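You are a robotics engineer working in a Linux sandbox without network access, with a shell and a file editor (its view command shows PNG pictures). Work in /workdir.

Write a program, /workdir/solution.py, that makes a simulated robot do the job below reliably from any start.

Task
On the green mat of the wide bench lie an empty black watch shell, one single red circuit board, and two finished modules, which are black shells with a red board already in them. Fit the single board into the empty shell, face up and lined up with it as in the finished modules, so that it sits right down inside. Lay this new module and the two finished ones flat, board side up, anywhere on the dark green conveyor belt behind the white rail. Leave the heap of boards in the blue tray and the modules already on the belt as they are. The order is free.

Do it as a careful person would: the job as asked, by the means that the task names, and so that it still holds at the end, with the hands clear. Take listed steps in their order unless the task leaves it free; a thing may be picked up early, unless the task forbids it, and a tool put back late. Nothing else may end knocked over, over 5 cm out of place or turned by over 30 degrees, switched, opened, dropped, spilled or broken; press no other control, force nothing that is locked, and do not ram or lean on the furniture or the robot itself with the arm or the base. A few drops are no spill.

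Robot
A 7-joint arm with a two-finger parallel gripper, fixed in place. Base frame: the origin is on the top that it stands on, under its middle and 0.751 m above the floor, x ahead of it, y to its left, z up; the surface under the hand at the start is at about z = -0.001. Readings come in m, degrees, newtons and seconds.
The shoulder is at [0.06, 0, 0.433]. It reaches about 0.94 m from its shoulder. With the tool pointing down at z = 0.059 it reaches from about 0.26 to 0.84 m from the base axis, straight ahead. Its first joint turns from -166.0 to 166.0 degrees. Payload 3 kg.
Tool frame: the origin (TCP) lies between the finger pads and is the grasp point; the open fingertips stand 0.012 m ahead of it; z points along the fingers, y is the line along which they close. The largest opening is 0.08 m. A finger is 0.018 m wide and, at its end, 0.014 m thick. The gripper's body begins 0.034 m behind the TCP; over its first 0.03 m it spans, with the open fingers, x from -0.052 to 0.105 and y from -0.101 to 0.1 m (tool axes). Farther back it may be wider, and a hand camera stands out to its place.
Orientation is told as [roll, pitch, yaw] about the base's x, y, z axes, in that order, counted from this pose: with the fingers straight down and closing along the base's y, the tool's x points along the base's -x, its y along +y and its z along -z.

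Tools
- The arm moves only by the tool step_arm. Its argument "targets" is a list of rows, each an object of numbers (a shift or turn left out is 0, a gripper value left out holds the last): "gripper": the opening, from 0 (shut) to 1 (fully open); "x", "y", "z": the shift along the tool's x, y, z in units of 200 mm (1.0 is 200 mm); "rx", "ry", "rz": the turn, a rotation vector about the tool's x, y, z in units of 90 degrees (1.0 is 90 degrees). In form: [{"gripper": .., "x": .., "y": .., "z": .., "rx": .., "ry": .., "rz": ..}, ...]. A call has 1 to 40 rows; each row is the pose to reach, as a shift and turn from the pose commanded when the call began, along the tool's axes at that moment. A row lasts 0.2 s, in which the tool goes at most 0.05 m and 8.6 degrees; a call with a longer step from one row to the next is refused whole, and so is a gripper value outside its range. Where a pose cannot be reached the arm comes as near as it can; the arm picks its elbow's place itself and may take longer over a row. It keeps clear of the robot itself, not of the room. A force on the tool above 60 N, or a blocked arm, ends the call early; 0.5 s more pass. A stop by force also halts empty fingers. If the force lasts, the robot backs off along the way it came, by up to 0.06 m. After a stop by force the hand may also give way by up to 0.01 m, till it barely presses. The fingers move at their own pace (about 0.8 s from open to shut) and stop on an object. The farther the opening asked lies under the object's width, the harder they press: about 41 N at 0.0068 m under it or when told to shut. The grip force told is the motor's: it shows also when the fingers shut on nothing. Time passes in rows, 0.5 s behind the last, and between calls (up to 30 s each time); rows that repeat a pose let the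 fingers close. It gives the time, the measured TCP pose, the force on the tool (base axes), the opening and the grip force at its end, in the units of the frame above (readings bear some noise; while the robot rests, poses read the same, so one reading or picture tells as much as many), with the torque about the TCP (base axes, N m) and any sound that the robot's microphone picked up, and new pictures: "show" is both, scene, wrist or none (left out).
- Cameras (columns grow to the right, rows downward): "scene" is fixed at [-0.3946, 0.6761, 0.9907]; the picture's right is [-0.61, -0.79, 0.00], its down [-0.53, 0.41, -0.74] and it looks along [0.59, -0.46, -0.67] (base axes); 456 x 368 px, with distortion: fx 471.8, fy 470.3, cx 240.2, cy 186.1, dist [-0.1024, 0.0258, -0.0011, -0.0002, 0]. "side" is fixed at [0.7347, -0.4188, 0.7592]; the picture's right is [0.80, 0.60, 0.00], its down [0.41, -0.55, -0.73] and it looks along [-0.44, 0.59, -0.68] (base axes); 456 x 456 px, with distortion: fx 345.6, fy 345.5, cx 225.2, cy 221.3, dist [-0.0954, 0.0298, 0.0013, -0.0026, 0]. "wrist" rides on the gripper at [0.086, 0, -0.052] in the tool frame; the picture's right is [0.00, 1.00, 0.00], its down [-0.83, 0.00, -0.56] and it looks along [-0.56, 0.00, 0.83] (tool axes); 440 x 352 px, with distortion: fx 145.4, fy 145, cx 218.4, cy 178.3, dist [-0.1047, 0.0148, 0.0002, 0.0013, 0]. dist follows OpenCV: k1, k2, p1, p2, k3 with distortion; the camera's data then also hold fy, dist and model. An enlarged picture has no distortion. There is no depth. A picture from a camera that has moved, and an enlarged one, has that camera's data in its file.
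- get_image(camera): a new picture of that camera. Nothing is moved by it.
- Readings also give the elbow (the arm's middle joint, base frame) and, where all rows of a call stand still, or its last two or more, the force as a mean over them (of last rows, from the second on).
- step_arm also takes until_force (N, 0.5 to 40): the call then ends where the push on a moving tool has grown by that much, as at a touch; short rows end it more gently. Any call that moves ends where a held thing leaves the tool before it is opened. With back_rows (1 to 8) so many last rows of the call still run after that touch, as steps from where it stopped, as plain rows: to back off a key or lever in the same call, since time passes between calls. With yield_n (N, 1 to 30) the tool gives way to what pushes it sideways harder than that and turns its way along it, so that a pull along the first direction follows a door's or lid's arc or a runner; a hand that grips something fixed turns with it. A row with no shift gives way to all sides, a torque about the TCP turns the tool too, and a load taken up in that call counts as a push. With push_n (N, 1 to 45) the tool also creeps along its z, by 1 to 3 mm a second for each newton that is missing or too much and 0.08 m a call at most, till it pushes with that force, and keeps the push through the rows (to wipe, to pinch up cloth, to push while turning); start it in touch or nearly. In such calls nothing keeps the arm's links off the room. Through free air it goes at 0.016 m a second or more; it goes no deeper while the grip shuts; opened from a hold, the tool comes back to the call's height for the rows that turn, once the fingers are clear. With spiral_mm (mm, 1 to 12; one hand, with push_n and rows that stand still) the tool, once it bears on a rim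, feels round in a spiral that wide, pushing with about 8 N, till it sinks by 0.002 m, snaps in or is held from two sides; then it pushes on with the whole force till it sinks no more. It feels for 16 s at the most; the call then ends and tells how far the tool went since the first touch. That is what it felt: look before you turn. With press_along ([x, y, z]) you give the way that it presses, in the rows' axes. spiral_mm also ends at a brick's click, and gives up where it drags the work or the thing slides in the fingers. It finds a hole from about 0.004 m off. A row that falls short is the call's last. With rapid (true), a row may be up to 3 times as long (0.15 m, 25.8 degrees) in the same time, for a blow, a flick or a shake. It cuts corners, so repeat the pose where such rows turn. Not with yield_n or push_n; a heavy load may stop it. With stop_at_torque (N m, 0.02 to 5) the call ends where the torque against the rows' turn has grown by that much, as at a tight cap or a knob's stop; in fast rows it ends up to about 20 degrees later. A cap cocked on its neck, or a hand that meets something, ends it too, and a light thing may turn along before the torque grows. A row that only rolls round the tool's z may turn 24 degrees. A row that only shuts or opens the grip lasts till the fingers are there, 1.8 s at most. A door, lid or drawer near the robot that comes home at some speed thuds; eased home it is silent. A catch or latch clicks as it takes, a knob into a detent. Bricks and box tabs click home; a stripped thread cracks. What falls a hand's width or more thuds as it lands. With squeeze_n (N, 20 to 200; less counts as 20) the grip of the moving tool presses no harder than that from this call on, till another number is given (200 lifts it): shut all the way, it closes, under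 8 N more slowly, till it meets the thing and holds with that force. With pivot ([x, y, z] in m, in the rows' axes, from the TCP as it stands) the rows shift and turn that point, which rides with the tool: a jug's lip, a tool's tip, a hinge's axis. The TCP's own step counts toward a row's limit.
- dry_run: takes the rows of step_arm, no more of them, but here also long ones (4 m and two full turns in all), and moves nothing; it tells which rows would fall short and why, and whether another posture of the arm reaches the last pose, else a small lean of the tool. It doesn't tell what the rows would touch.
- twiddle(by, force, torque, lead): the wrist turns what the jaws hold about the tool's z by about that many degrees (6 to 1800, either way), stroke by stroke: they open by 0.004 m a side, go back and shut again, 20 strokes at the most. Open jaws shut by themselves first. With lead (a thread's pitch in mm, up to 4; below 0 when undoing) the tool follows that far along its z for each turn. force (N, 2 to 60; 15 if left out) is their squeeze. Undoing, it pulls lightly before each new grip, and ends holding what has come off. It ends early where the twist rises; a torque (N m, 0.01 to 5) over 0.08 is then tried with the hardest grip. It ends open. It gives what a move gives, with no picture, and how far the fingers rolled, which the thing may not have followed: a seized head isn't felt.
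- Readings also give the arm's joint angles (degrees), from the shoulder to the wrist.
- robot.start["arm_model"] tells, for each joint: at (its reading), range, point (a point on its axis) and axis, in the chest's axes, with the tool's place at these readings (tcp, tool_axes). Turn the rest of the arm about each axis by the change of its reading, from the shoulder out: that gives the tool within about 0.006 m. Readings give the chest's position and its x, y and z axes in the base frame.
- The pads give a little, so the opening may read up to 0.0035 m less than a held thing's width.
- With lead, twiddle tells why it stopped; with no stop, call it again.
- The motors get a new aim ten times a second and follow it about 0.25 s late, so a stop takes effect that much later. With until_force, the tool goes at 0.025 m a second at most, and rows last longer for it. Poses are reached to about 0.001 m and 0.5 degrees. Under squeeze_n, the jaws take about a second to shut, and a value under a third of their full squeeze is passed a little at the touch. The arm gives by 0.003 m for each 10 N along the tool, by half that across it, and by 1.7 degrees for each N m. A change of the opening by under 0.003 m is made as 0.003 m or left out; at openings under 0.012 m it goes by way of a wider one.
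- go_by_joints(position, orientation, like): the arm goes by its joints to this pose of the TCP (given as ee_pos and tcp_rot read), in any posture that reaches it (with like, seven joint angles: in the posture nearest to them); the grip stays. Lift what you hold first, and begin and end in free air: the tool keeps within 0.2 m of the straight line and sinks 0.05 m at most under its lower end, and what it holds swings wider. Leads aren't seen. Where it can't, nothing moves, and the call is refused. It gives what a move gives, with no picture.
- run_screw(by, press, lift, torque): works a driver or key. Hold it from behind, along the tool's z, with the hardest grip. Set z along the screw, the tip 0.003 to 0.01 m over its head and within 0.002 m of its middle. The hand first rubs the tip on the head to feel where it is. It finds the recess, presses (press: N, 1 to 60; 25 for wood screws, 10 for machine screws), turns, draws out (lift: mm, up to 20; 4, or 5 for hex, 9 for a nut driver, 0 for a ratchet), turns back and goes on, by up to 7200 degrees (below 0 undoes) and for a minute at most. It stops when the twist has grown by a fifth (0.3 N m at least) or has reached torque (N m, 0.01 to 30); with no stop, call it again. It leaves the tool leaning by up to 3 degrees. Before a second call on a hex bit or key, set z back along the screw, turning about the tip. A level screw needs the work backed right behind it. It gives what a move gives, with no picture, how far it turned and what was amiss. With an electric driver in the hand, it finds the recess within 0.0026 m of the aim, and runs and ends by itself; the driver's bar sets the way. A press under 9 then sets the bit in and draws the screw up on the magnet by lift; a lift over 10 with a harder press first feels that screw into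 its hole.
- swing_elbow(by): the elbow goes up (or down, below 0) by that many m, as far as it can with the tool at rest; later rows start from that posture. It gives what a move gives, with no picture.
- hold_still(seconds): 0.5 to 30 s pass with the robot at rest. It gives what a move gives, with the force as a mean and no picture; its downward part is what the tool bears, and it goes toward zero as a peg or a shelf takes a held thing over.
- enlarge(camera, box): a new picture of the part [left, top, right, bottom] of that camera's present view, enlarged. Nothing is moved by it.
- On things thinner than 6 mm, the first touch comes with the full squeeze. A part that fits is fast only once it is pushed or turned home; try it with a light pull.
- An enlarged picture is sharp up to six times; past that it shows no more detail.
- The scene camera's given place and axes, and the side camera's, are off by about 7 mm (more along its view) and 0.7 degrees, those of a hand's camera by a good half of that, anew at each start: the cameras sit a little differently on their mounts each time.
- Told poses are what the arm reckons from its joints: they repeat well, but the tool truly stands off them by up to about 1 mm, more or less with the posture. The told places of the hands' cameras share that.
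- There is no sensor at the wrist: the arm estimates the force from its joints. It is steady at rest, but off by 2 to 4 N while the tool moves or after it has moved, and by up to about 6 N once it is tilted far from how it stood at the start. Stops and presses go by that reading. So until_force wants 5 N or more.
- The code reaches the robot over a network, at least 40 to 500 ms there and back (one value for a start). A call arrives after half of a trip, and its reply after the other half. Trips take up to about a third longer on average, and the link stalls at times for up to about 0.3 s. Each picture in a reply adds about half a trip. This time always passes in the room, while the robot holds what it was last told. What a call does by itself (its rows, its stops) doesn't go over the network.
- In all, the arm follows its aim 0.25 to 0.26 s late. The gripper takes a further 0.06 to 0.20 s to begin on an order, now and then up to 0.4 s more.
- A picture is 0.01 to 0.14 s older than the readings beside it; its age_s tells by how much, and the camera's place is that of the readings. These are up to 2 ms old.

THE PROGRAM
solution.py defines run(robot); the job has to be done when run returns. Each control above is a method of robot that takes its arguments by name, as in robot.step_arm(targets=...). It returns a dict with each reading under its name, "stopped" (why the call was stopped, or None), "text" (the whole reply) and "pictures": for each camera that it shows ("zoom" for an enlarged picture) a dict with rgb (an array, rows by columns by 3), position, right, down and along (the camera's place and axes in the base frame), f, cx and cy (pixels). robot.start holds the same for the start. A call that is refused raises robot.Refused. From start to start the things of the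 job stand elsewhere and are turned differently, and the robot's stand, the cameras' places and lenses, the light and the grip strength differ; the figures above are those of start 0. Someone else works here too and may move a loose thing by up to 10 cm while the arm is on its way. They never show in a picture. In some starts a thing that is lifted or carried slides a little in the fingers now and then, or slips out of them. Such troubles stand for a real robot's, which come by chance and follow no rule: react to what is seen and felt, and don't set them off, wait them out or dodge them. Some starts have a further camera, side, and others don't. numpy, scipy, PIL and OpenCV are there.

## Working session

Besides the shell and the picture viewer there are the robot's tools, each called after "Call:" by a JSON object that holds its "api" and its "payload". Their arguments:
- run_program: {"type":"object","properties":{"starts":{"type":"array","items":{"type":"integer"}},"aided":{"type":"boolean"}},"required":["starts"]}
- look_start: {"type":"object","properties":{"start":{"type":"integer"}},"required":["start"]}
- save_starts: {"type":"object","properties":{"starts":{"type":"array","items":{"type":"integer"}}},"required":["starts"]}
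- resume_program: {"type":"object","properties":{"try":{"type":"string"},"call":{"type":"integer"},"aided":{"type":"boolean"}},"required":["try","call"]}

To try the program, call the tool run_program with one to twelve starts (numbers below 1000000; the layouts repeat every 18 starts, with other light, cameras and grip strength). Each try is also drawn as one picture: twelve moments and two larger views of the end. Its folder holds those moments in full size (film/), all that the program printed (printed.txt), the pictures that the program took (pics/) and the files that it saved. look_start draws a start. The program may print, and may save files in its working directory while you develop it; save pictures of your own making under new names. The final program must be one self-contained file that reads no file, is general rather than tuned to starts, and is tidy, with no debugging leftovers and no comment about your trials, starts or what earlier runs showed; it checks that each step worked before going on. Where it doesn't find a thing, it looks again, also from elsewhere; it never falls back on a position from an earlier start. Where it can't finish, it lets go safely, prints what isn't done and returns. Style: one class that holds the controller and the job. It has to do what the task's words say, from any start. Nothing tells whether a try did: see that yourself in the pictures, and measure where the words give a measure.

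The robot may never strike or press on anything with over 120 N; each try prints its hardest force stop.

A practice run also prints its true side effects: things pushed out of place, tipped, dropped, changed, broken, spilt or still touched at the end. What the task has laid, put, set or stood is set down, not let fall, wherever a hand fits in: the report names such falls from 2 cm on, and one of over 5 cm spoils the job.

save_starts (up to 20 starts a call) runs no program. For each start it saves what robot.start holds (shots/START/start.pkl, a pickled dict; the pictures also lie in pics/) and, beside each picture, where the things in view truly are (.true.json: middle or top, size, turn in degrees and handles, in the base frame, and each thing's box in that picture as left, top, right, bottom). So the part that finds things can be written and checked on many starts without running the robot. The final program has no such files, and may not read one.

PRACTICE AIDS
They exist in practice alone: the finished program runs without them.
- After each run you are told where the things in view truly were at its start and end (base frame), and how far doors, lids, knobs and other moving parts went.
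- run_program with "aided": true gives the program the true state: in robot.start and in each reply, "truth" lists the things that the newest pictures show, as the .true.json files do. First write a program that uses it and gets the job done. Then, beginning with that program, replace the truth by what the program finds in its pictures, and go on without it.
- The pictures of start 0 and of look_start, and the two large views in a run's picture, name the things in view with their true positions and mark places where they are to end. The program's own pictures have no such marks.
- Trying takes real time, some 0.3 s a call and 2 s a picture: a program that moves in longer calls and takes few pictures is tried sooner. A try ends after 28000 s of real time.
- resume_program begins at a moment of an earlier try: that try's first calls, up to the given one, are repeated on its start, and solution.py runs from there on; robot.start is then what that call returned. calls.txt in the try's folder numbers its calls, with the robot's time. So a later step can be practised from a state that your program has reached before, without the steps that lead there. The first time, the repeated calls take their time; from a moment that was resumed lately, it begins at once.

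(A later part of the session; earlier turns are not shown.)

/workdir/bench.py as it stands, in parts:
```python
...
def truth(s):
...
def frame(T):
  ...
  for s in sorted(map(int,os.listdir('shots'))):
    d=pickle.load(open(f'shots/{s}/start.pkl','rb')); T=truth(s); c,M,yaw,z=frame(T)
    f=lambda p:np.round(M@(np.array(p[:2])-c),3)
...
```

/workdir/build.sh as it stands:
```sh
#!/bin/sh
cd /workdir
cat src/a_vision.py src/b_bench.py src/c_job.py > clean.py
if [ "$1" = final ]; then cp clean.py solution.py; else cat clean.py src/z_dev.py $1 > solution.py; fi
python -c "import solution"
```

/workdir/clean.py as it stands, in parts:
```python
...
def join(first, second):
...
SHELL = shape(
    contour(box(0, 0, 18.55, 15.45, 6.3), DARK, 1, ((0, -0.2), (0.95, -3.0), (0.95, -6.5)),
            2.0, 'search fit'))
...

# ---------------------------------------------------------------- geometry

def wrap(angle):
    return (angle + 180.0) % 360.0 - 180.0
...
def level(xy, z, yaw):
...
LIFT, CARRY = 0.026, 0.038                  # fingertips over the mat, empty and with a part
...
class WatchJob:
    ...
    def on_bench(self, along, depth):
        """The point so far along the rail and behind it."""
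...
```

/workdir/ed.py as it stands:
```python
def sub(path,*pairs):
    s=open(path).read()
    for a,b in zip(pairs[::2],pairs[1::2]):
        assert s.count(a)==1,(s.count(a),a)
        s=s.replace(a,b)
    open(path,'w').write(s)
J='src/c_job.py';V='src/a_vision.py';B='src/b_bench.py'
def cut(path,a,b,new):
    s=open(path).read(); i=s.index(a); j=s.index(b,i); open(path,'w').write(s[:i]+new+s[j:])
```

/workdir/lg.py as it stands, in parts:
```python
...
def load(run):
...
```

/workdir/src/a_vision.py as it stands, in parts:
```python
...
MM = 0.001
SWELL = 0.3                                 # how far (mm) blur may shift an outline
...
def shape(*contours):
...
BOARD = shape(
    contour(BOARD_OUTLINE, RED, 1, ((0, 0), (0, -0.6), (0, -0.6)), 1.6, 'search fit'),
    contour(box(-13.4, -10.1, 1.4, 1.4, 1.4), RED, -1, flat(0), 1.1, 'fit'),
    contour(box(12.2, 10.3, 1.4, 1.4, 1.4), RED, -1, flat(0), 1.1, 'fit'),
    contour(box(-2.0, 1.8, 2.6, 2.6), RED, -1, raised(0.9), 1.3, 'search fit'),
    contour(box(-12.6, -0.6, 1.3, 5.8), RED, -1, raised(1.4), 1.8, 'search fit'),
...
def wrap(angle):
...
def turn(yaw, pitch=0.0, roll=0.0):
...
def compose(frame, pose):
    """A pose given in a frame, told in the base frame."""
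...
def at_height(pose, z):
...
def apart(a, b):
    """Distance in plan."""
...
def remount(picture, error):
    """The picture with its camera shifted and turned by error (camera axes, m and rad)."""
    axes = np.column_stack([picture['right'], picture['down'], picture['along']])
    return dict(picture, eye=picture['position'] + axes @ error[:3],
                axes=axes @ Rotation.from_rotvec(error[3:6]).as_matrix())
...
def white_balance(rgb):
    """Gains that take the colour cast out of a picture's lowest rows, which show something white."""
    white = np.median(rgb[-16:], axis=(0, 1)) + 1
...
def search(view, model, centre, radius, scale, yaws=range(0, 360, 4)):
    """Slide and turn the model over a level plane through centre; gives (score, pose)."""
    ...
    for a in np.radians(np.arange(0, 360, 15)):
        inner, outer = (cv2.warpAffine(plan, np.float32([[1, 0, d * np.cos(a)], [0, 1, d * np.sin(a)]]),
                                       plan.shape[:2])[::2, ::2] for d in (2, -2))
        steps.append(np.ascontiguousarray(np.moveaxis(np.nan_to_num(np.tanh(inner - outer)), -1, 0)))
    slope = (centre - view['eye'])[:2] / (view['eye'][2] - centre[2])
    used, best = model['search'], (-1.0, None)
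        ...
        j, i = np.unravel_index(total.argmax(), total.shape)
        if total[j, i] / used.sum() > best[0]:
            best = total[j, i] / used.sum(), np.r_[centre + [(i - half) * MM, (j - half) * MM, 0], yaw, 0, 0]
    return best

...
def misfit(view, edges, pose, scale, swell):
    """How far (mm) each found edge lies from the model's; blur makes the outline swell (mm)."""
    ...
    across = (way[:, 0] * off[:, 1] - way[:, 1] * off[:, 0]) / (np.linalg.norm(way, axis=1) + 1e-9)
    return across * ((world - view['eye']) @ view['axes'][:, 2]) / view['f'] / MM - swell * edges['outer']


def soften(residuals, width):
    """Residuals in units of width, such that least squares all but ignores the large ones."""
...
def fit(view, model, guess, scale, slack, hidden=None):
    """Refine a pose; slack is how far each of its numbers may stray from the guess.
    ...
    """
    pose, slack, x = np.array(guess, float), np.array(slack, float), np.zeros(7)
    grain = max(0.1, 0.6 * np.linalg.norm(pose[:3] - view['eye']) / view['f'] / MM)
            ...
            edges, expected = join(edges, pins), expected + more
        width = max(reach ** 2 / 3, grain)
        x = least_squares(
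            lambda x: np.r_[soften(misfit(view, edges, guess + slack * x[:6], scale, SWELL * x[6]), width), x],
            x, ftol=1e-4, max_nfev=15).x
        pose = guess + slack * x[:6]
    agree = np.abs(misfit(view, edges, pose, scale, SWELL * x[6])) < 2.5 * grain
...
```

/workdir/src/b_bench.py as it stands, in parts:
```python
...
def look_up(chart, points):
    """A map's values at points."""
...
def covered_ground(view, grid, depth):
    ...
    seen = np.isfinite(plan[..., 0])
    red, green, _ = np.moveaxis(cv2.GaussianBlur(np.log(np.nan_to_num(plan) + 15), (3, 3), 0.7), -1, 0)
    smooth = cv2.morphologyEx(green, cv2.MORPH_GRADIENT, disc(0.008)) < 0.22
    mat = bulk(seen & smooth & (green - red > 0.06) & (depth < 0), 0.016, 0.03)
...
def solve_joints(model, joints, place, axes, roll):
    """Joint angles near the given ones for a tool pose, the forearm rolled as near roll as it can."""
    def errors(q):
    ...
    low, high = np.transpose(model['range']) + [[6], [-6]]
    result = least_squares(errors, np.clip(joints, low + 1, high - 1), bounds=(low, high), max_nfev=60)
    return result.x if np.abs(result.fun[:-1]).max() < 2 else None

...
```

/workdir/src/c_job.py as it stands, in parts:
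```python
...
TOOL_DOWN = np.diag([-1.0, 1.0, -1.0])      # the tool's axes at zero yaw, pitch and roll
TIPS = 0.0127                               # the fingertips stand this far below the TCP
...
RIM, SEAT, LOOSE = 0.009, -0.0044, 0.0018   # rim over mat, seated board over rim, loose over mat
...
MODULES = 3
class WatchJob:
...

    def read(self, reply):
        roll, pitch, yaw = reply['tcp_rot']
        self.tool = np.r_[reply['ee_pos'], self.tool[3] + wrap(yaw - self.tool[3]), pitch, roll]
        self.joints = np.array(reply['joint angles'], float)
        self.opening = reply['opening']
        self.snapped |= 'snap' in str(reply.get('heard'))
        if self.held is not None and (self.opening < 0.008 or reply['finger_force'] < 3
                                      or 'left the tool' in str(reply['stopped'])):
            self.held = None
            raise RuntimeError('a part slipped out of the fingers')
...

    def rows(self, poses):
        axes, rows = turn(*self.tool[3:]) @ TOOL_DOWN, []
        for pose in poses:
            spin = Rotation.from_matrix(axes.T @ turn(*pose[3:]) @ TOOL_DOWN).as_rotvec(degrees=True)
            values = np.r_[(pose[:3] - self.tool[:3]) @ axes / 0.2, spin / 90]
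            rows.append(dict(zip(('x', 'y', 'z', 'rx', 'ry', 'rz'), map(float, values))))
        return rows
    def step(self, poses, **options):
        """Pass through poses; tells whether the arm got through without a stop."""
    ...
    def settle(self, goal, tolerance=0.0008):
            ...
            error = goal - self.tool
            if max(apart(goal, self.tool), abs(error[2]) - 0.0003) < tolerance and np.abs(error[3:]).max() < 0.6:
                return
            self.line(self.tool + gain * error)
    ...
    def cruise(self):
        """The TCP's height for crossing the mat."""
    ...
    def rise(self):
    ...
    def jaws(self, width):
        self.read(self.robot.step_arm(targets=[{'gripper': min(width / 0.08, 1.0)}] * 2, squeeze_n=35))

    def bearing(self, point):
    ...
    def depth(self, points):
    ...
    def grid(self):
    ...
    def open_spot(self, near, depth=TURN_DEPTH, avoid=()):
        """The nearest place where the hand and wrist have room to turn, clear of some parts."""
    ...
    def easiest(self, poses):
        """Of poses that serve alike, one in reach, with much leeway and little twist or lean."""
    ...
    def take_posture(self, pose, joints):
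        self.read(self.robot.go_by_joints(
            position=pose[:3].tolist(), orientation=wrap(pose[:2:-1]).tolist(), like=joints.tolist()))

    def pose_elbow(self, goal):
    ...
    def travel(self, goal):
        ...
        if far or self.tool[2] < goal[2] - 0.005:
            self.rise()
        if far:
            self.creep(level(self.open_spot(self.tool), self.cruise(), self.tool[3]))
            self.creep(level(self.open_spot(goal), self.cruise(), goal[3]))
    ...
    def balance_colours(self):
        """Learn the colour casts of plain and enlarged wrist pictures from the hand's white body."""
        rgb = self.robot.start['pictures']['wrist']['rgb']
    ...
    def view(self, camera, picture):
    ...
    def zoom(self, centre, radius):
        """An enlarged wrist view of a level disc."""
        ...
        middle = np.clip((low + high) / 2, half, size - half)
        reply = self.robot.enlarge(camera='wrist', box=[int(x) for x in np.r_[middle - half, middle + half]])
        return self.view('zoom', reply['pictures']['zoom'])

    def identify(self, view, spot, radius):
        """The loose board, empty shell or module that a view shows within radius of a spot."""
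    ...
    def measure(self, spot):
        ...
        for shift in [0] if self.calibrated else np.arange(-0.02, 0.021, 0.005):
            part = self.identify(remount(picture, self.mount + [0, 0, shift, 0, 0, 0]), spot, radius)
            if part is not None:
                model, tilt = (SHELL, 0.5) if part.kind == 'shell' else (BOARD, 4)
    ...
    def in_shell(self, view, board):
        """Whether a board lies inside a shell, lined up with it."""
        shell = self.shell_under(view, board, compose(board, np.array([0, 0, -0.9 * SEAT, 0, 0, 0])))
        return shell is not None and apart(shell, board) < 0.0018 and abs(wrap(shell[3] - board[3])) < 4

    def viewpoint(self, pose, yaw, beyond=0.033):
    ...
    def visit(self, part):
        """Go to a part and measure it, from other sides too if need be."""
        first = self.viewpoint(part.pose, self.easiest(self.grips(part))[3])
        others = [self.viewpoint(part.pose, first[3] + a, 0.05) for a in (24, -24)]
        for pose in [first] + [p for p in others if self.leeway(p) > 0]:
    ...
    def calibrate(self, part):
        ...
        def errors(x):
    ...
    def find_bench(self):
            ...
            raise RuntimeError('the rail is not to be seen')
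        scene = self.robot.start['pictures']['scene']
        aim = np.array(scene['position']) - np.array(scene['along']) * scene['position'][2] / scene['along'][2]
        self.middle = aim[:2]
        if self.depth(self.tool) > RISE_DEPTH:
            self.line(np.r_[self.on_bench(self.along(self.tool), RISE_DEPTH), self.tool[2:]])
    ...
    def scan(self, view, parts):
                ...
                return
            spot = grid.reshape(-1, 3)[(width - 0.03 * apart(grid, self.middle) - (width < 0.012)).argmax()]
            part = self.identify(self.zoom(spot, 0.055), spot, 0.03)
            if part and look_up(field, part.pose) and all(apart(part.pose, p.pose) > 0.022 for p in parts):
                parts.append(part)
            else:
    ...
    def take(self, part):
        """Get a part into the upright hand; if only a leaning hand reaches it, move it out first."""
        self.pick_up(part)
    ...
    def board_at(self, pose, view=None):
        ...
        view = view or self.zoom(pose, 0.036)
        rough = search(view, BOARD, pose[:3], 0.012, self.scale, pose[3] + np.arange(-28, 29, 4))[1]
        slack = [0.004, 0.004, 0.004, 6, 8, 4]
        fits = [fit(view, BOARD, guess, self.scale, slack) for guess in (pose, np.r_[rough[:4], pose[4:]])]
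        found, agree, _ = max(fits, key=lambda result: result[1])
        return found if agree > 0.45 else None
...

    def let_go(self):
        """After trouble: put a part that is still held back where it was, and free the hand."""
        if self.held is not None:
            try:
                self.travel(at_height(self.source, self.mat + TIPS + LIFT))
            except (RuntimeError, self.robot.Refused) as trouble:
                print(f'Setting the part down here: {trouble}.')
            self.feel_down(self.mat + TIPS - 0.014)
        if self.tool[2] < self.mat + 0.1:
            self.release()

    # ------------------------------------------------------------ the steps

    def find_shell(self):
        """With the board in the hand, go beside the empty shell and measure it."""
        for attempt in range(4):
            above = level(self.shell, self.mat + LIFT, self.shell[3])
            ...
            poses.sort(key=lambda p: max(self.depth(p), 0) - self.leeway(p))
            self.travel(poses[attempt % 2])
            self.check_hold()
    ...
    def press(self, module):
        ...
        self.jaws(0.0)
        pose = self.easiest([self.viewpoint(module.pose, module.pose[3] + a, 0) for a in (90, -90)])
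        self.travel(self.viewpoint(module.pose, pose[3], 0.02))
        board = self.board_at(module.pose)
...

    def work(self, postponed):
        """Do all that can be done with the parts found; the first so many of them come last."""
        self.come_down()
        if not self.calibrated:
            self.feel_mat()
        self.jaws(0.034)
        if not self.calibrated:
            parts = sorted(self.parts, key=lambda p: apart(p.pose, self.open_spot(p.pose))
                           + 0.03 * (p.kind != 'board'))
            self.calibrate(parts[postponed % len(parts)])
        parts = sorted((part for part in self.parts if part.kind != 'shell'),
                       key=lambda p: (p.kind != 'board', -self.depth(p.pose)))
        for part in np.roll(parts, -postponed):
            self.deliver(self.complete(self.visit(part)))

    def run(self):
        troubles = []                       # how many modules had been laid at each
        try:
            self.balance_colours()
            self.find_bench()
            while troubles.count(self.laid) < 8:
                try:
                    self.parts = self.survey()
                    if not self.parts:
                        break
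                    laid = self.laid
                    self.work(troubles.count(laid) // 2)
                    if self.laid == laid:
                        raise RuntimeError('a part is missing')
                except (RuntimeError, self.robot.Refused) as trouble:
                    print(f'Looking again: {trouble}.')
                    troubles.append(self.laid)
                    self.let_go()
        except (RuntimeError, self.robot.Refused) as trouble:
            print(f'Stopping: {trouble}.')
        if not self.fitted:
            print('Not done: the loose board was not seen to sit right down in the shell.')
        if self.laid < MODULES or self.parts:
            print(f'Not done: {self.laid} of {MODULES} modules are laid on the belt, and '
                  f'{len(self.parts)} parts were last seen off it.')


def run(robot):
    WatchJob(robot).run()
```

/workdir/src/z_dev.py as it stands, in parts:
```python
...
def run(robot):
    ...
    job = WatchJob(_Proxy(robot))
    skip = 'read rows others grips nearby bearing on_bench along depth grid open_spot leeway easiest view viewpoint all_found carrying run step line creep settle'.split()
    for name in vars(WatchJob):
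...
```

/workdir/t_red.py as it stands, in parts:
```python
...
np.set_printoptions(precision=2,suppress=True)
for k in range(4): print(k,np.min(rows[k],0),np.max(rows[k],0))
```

```bash
cd /workdir && python - <<'E'
import pickle,os,numpy as np
from bench import truth,frame
R=[]
for s in sorted(map(int,os.listdir('shots'))):
    d=pickle.load(open(f'shots/{s}/start.pkl','rb')); c,M,yaw,z=frame(truth(s)); sc=d['pictures']['scene']
    aim=np.array(sc['position'])-np.array(sc['along'])*sc['position'][2]/sc['along'][2]
    R.append(np.r_[s,M@(np.array(d['ee_pos'][:2])-c),(M@(aim[:2]-c))[0],d['pictures']['wrist']['f']])
R=np.array(R)
for k,n in enumerate(['u','v','aim','f'],1):
    o=np.argsort(R[:,k]); print(n,[(int(R[i,0]),round(float(R[i,k]),2)) for i in np.r_[o[:3],o[-3:]]])
from ed import *
sub(V,'''    """Gains that take the colour cast out of a picture's lowest rows, which show something white."""''',
'''    """Gains that take the colour cast out of a picture whose lowest rows are white."""''',
'''        inner, outer = (cv2.warpAffine(plan, np.float32([[1, 0, d * np.cos(a)], [0, 1, d * np.sin(a)]]),
                                       plan.shape[:2])[::2, ::2] for d in (2, -2))
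        steps.append(np.ascontiguousarray(np.moveaxis(np.nan_to_num(np.tanh(inner - outer)), -1, 0)))
''','''        shifts = (np.float32([[1, 0, d * np.cos(a)], [0, 1, d * np.sin(a)]]) for d in (2, -2))
        inner, outer = (cv2.warpAffine(plan, shift, plan.shape[:2])[::2, ::2] for shift in shifts)
        steps.append(np.moveaxis(np.nan_to_num(np.tanh(inner - outer)), -1, 0).copy())
''','''        if total[j, i] / used.sum() > best[0]:
            best = total[j, i] / used.sum(), np.r_[centre + [(i - half) * MM, (j - half) * MM, 0], yaw, 0, 0]
''','''        score = total[j, i] / used.sum()
        if score > best[0]:
            best = score, np.r_[centre + [(i - half) * MM, (j - half) * MM, 0], yaw, 0, 0]
''','''        width = max(reach ** 2 / 3, grain)
        x = least_squares(
            lambda x: np.r_[soften(misfit(view, edges, guess + slack * x[:6], scale, SWELL * x[6]), width), x],
            x, ftol=1e-4, max_nfev=15).x
''','''        width = max(reach ** 2 / 3, grain)
        x = least_squares(errors, x, args=(edges, width), ftol=1e-4, max_nfev=15).x
''','''    pose, slack, x = np.array(guess, float)''','''    def errors(x, edges, width):
        off = misfit(view, edges, guess + slack * x[:6], scale, SWELL * x[6])
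        return np.r_[soften(off, width), x]

    pose, slack, x = np.array(guess, float)''',
'''    return across * ((world - view['eye']) @ view['axes'][:, 2]) / view['f'] / MM - swell * edges['outer']
''','''    distance = (world - view['eye']) @ view['axes'][:, 2]
    return across * distance / view['f'] / MM - swell * edges['outer']
''')
sub(B,'''    red, green, _ = np.moveaxis(cv2.GaussianBlur(np.log(np.nan_to_num(plan) + 15), (3, 3), 0.7), -1, 0)
''','''    red, green, _ = cv2.split(cv2.GaussianBlur(np.log(np.nan_to_num(plan) + 15), (3, 3), 0.7))
''','''"""Joint angles near the given ones for a tool pose, the forearm rolled as near roll as it can."""''',
'''"""Joint angles near the given ones for a tool pose and, as far as can be, a forearm roll."""''',
'''    result = least_squares(errors, np.clip(joints, low + 1, high - 1), bounds=(low, high), max_nfev=60)
''','''    guess = np.clip(joints, low + 1, high - 1)
    result = least_squares(errors, guess, bounds=(low, high), max_nfev=60)
''')
sub(J,'''    def rows(self, poses):
''','''    def rows(self, poses):
        """Poses as rows for step_arm."""
''','''            spin = Rotation.from_matrix(axes.T @ turn(*pose[3:]) @ TOOL_DOWN).as_rotvec(degrees=True)
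            values = np.r_[(pose[:3] - self.tool[:3]) @ axes / 0.2, spin / 90]
''','''            shift = (pose[:3] - self.tool[:3]) @ axes
            spin = Rotation.from_matrix(axes.T @ turn(*pose[3:]) @ TOOL_DOWN)
            values = np.r_[shift / 0.2, spin.as_rotvec(degrees=True) / 90]
''','''            if max(apart(goal, self.tool), abs(error[2]) - 0.0003) < tolerance and np.abs(error[3:]).max() < 0.6:
''','''            near = max(apart(goal, self.tool), abs(error[2]) - 0.0003) < tolerance
            if near and np.abs(error[3:]).max() < 0.6:
''','''        self.read(self.robot.step_arm(targets=[{'gripper': min(width / 0.08, 1.0)}] * 2, squeeze_n=35))
''','''        rows = [{'gripper': min(width / 0.08, 1.0)}] * 2
        self.read(self.robot.step_arm(targets=rows, squeeze_n=35))
''','''        self.read(self.robot.go_by_joints(
            position=pose[:3].tolist(), orientation=wrap(pose[:2:-1]).tolist(), like=joints.tolist()))
''','''        self.read(self.robot.go_by_joints(position=pose[:3].tolist(), like=joints.tolist(),
                                          orientation=wrap(pose[:2:-1]).tolist()))
''','''        """Learn the colour casts of plain and enlarged wrist pictures from the hand's white body."""''',
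'''        """Learn the colour casts of plain and enlarged wrist pictures from the white hand."""''',
'''        reply = self.robot.enlarge(camera='wrist', box=[int(x) for x in np.r_[middle - half, middle + half]])
        return self.view('zoom', reply['pictures']['zoom'])
''','''        frame = [int(x) for x in np.r_[middle - half, middle + half]]
        return self.view('zoom', self.robot.enlarge(camera='wrist', box=frame)['pictures']['zoom'])
''','''            part = self.identify(remount(picture, self.mount + [0, 0, shift, 0, 0, 0]), spot, radius)
''','''            view = remount(picture, self.mount + [0, 0, shift, 0, 0, 0])
            part = self.identify(view, spot, radius)
''','''        shell = self.shell_under(view, board, compose(board, np.array([0, 0, -0.9 * SEAT, 0, 0, 0])))
        return shell is not None and apart(shell, board) < 0.0018 and abs(wrap(shell[3] - board[3])) < 4
''','''        guess = compose(board, np.array([0, 0, -0.9 * SEAT, 0, 0, 0]))
        shell = self.shell_under(view, board, guess)
        return (shell is not None and apart(shell, board) < 0.0018
                and abs(wrap(shell[3] - board[3])) < 4)
''','''        scene = self.robot.start['pictures']['scene']
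        aim = np.array(scene['position']) - np.array(scene['along']) * scene['position'][2] / scene['along'][2]
        self.middle = aim[:2]
''','''        scene = self.robot.start['pictures']['scene']
        eye, sight = np.array(scene['position']), np.array(scene['along'])
        self.middle = (eye - sight * eye[2] / sight[2])[:2]
''','''            spot = grid.reshape(-1, 3)[(width - 0.03 * apart(grid, self.middle) - (width < 0.012)).argmax()]
            part = self.identify(self.zoom(spot, 0.055), spot, 0.03)
            if part and look_up(field, part.pose) and all(apart(part.pose, p.pose) > 0.022 for p in parts):
''','''            merit = width - 0.03 * apart(grid, self.middle) - (width < 0.012)
            spot = grid.reshape(-1, 3)[merit.argmax()]
            part = self.identify(self.zoom(spot, 0.055), spot, 0.03)
            new = part and all(apart(part.pose, other.pose) > 0.022 for other in parts)
            if new and look_up(field, part.pose):
''','''        """Get a part into the upright hand; if only a leaning hand reaches it, move it out first."""''',
'''        """Get a part into the upright hand; what only a leaning hand reaches is moved first."""''',
'''        rough = search(view, BOARD, pose[:3], 0.012, self.scale, pose[3] + np.arange(-28, 29, 4))[1]
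        slack = [0.004, 0.004, 0.004, 6, 8, 4]
        fits = [fit(view, BOARD, guess, self.scale, slack) for guess in (pose, np.r_[rough[:4], pose[4:]])]
''','''        rough = search(view, BOARD, pose[:3], 0.012, self.scale, pose[3] + np.arange(-28, 29, 4))[1]
        fits = [fit(view, BOARD, guess, self.scale, [0.004, 0.004, 0.004, 6, 8, 4])
                for guess in (pose, np.r_[rough[:4], pose[4:]])]
''','''        pose = self.easiest([self.viewpoint(module.pose, module.pose[3] + a, 0) for a in (90, -90)])
''','''        pose = self.easiest([self.viewpoint(module.pose, module.pose[3] + a, 0) for a in (90, -90)])
''','''        self.snapped |= 'snap' in str(reply.get('heard'))
''','''        self.snapped |= 'snap' in str(reply.get('heard'))
        if 'pop' in str(reply.get('heard')):
            self.snapped = self.fitted = False
''','''    def read(self, reply):
''','''    def read(self, reply):
        """Take in a reply's readings and sounds, and notice a lost part."""
''')
cut(J,'    def let_go(self','    # ------------------------------------------------------------ the steps','''    def let_go(self):
        """After trouble: put a part that is still held back where it was, and free the hand."""
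        if self.held is not None:
            self.attempt(self.travel, at_height(self.source, self.cruise()))
        if self.held is not None:
            self.attempt(self.feel_down, self.mat + TIPS - 0.014)
        if self.tool[2] < self.mat + 0.1:
            self.attempt(self.release)

''')
cut(J,'    def work(self','def run(robot)','''    def work(self, postponed):
        """Look at the mat and do all that can be done; the first so many parts come last."""
        self.parts, laid = self.survey(), self.laid
        if not self.parts:
            return
        self.come_down()
        if not self.calibrated:
            self.feel_mat()
            parts = sorted(self.parts, key=lambda p: apart(p.pose, self.open_spot(p.pose))
                           + 0.03 * (p.kind != 'board'))
            self.calibrate(parts[postponed % len(parts)])
        parts = sorted((part for part in self.parts if part.kind != 'shell'),
                       key=lambda p: (p.kind != 'board', -self.depth(p.pose)))
        for part in np.roll(parts, -postponed):
            self.deliver(self.complete(self.visit(part)))
        if self.laid == laid:
            raise RuntimeError('a part is missing')

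    def attempt(self, step, *arguments):
        """Do a step; tells whether it went through."""
        try:
            step(*arguments)
        except (RuntimeError, self.robot.Refused) as trouble:
            print(f'Trouble: {trouble}.')
            return False
        return True

    def run(self):
        troubles = []                       # how many modules had been laid at each
        ready = self.attempt(self.balance_colours) and self.attempt(self.find_bench)
        while ready and troubles.count(self.laid) < 8:
            if not self.attempt(self.work, troubles.count(self.laid) // 2):
                troubles.append(self.laid)
                self.let_go()
            elif not self.parts:
                break
        if not self.fitted:
            print('Not done: the loose board was not seen to sit right down in the shell.')
        if self.laid < MODULES or self.parts:
            print(f'Not done: {self.laid} of {MODULES} modules are laid on the belt, and '
                  f'{len(self.parts)} parts were last seen off it.')


''')
sub(J,'''        first = self.viewpoint(part.pose, self.easiest(self.grips(part))[3])
''','''        if self.opening < 0.022:
            self.jaws(0.034)
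        first = self.viewpoint(part.pose, self.easiest(self.grips(part))[3])
''','''        self.rise()
        self.jaws(0.047)
''','''        self.rise()
''',"for attempt in range(4):","for k in range(4):","poses[attempt % 2]","poses[k % 2]")
E
sed -i "s/'read rows others/'attempt read rows others/" src/z_dev.py; ./build.sh; awk 'length>100{print FILENAME": "FNR": "$0}' src/a_vision.py src/b_bench.py src/c_job.py
```

```text
u [(30, -0.43), (58, -0.41), (62, -0.4), (59, 0.41), (74, 0.42), (35, 0.43)]
v [(50, -0.77), (69, -0.75), (57, -0.73), (4, -0.29), (35, -0.27), (30, -0.23)]
aim [(70, -0.24), (12, -0.21), (62, -0.2), (15, 0.27), (74, 0.28), (59, 0.28)]
f [(0, 145.4), (1, 145.4), (2, 145.4), (72, 145.4), (73, 145.4), (74, 145.4)]
src/c_job.py: 600:         rough = search(view, SHELL, guess[:3], 0.006, self.scale, guess[3] + np.arange(-12, 13, 3))[1]
src/c_job.py: 691:         places = [level(self.on_bench(self.along(self.middle) + shift, depth), self.mat + CARRY, yaw)
src/c_job.py: 703:         ends = np.array([(-20, -17, 0), (-20, 17, 0), (-6, 28, 0), (20, 17, 0), (20, -17, 0), (43, 3, 0)])
```

```bash
cd /workdir && python - <<'E'
from ed import *
sub(J,'''        rough = search(view, SHELL, guess[:3], 0.006, self.scale, guess[3] + np.arange(-12, 13, 3))[1]
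''','''        yaws = guess[3] + np.arange(-12, 13, 3)
        rough = search(view, SHELL, guess[:3], 0.006, self.scale, yaws)[1]
''','''        places = [level(self.on_bench(self.along(self.middle) + shift, depth), self.mat + CARRY, yaw)
                  for shift in np.arange(-0.3, 0.3, 0.005)]
''','''        places = [level(self.on_bench(along, depth), self.mat + CARRY, yaw)
                  for along in self.along(self.middle) + np.arange(-0.3, 0.3, 0.005)]
''','''        ends = np.array([(-20, -17, 0), (-20, 17, 0), (-6, 28, 0), (20, 17, 0), (20, -17, 0), (43, 3, 0)])
        depths = self.depth(module.pose[:3] + ends * MM * self.scale @ turn(module.pose[3]).T)
''','''        depths = self.depth(module.pose[:3] + MODULE_ENDS * self.scale @ turn(module.pose[3]).T)
''')
sub(V,'''

# ---------------------------------------------------------------- geometry''','''# Module: the shell's corners, the motor and the battery's end.
MODULE_ENDS = np.array([(-20, -17, 0), (-20, 17, 0), (20, -17, 0), (20, 17, 0),
                        (-6, 28, 0), (43, 3, 0)]) * MM


# ---------------------------------------------------------------- geometry''')
import pickle,glob,collections
H=collections.Counter()
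for d in sorted(glob.glob('runs/0*/log.pkl')):
    for e in pickle.load(open(d,'rb'))['log']:
        if e['t']=='call' and e['reply'].get('heard'): H[str(e['reply']['heard']),'/'.join(e['ctx'][-2:])]+=1
print(H)
E
./build.sh
```

```text
Counter({('snap', 'complete/press'): 26, ('snap', 'seat/press'): 6, ('snap', 'insert/feel_down'): 5, ('snap', 'deliver/press'): 1, ('pop', 'deliver/travel'): 1})
```

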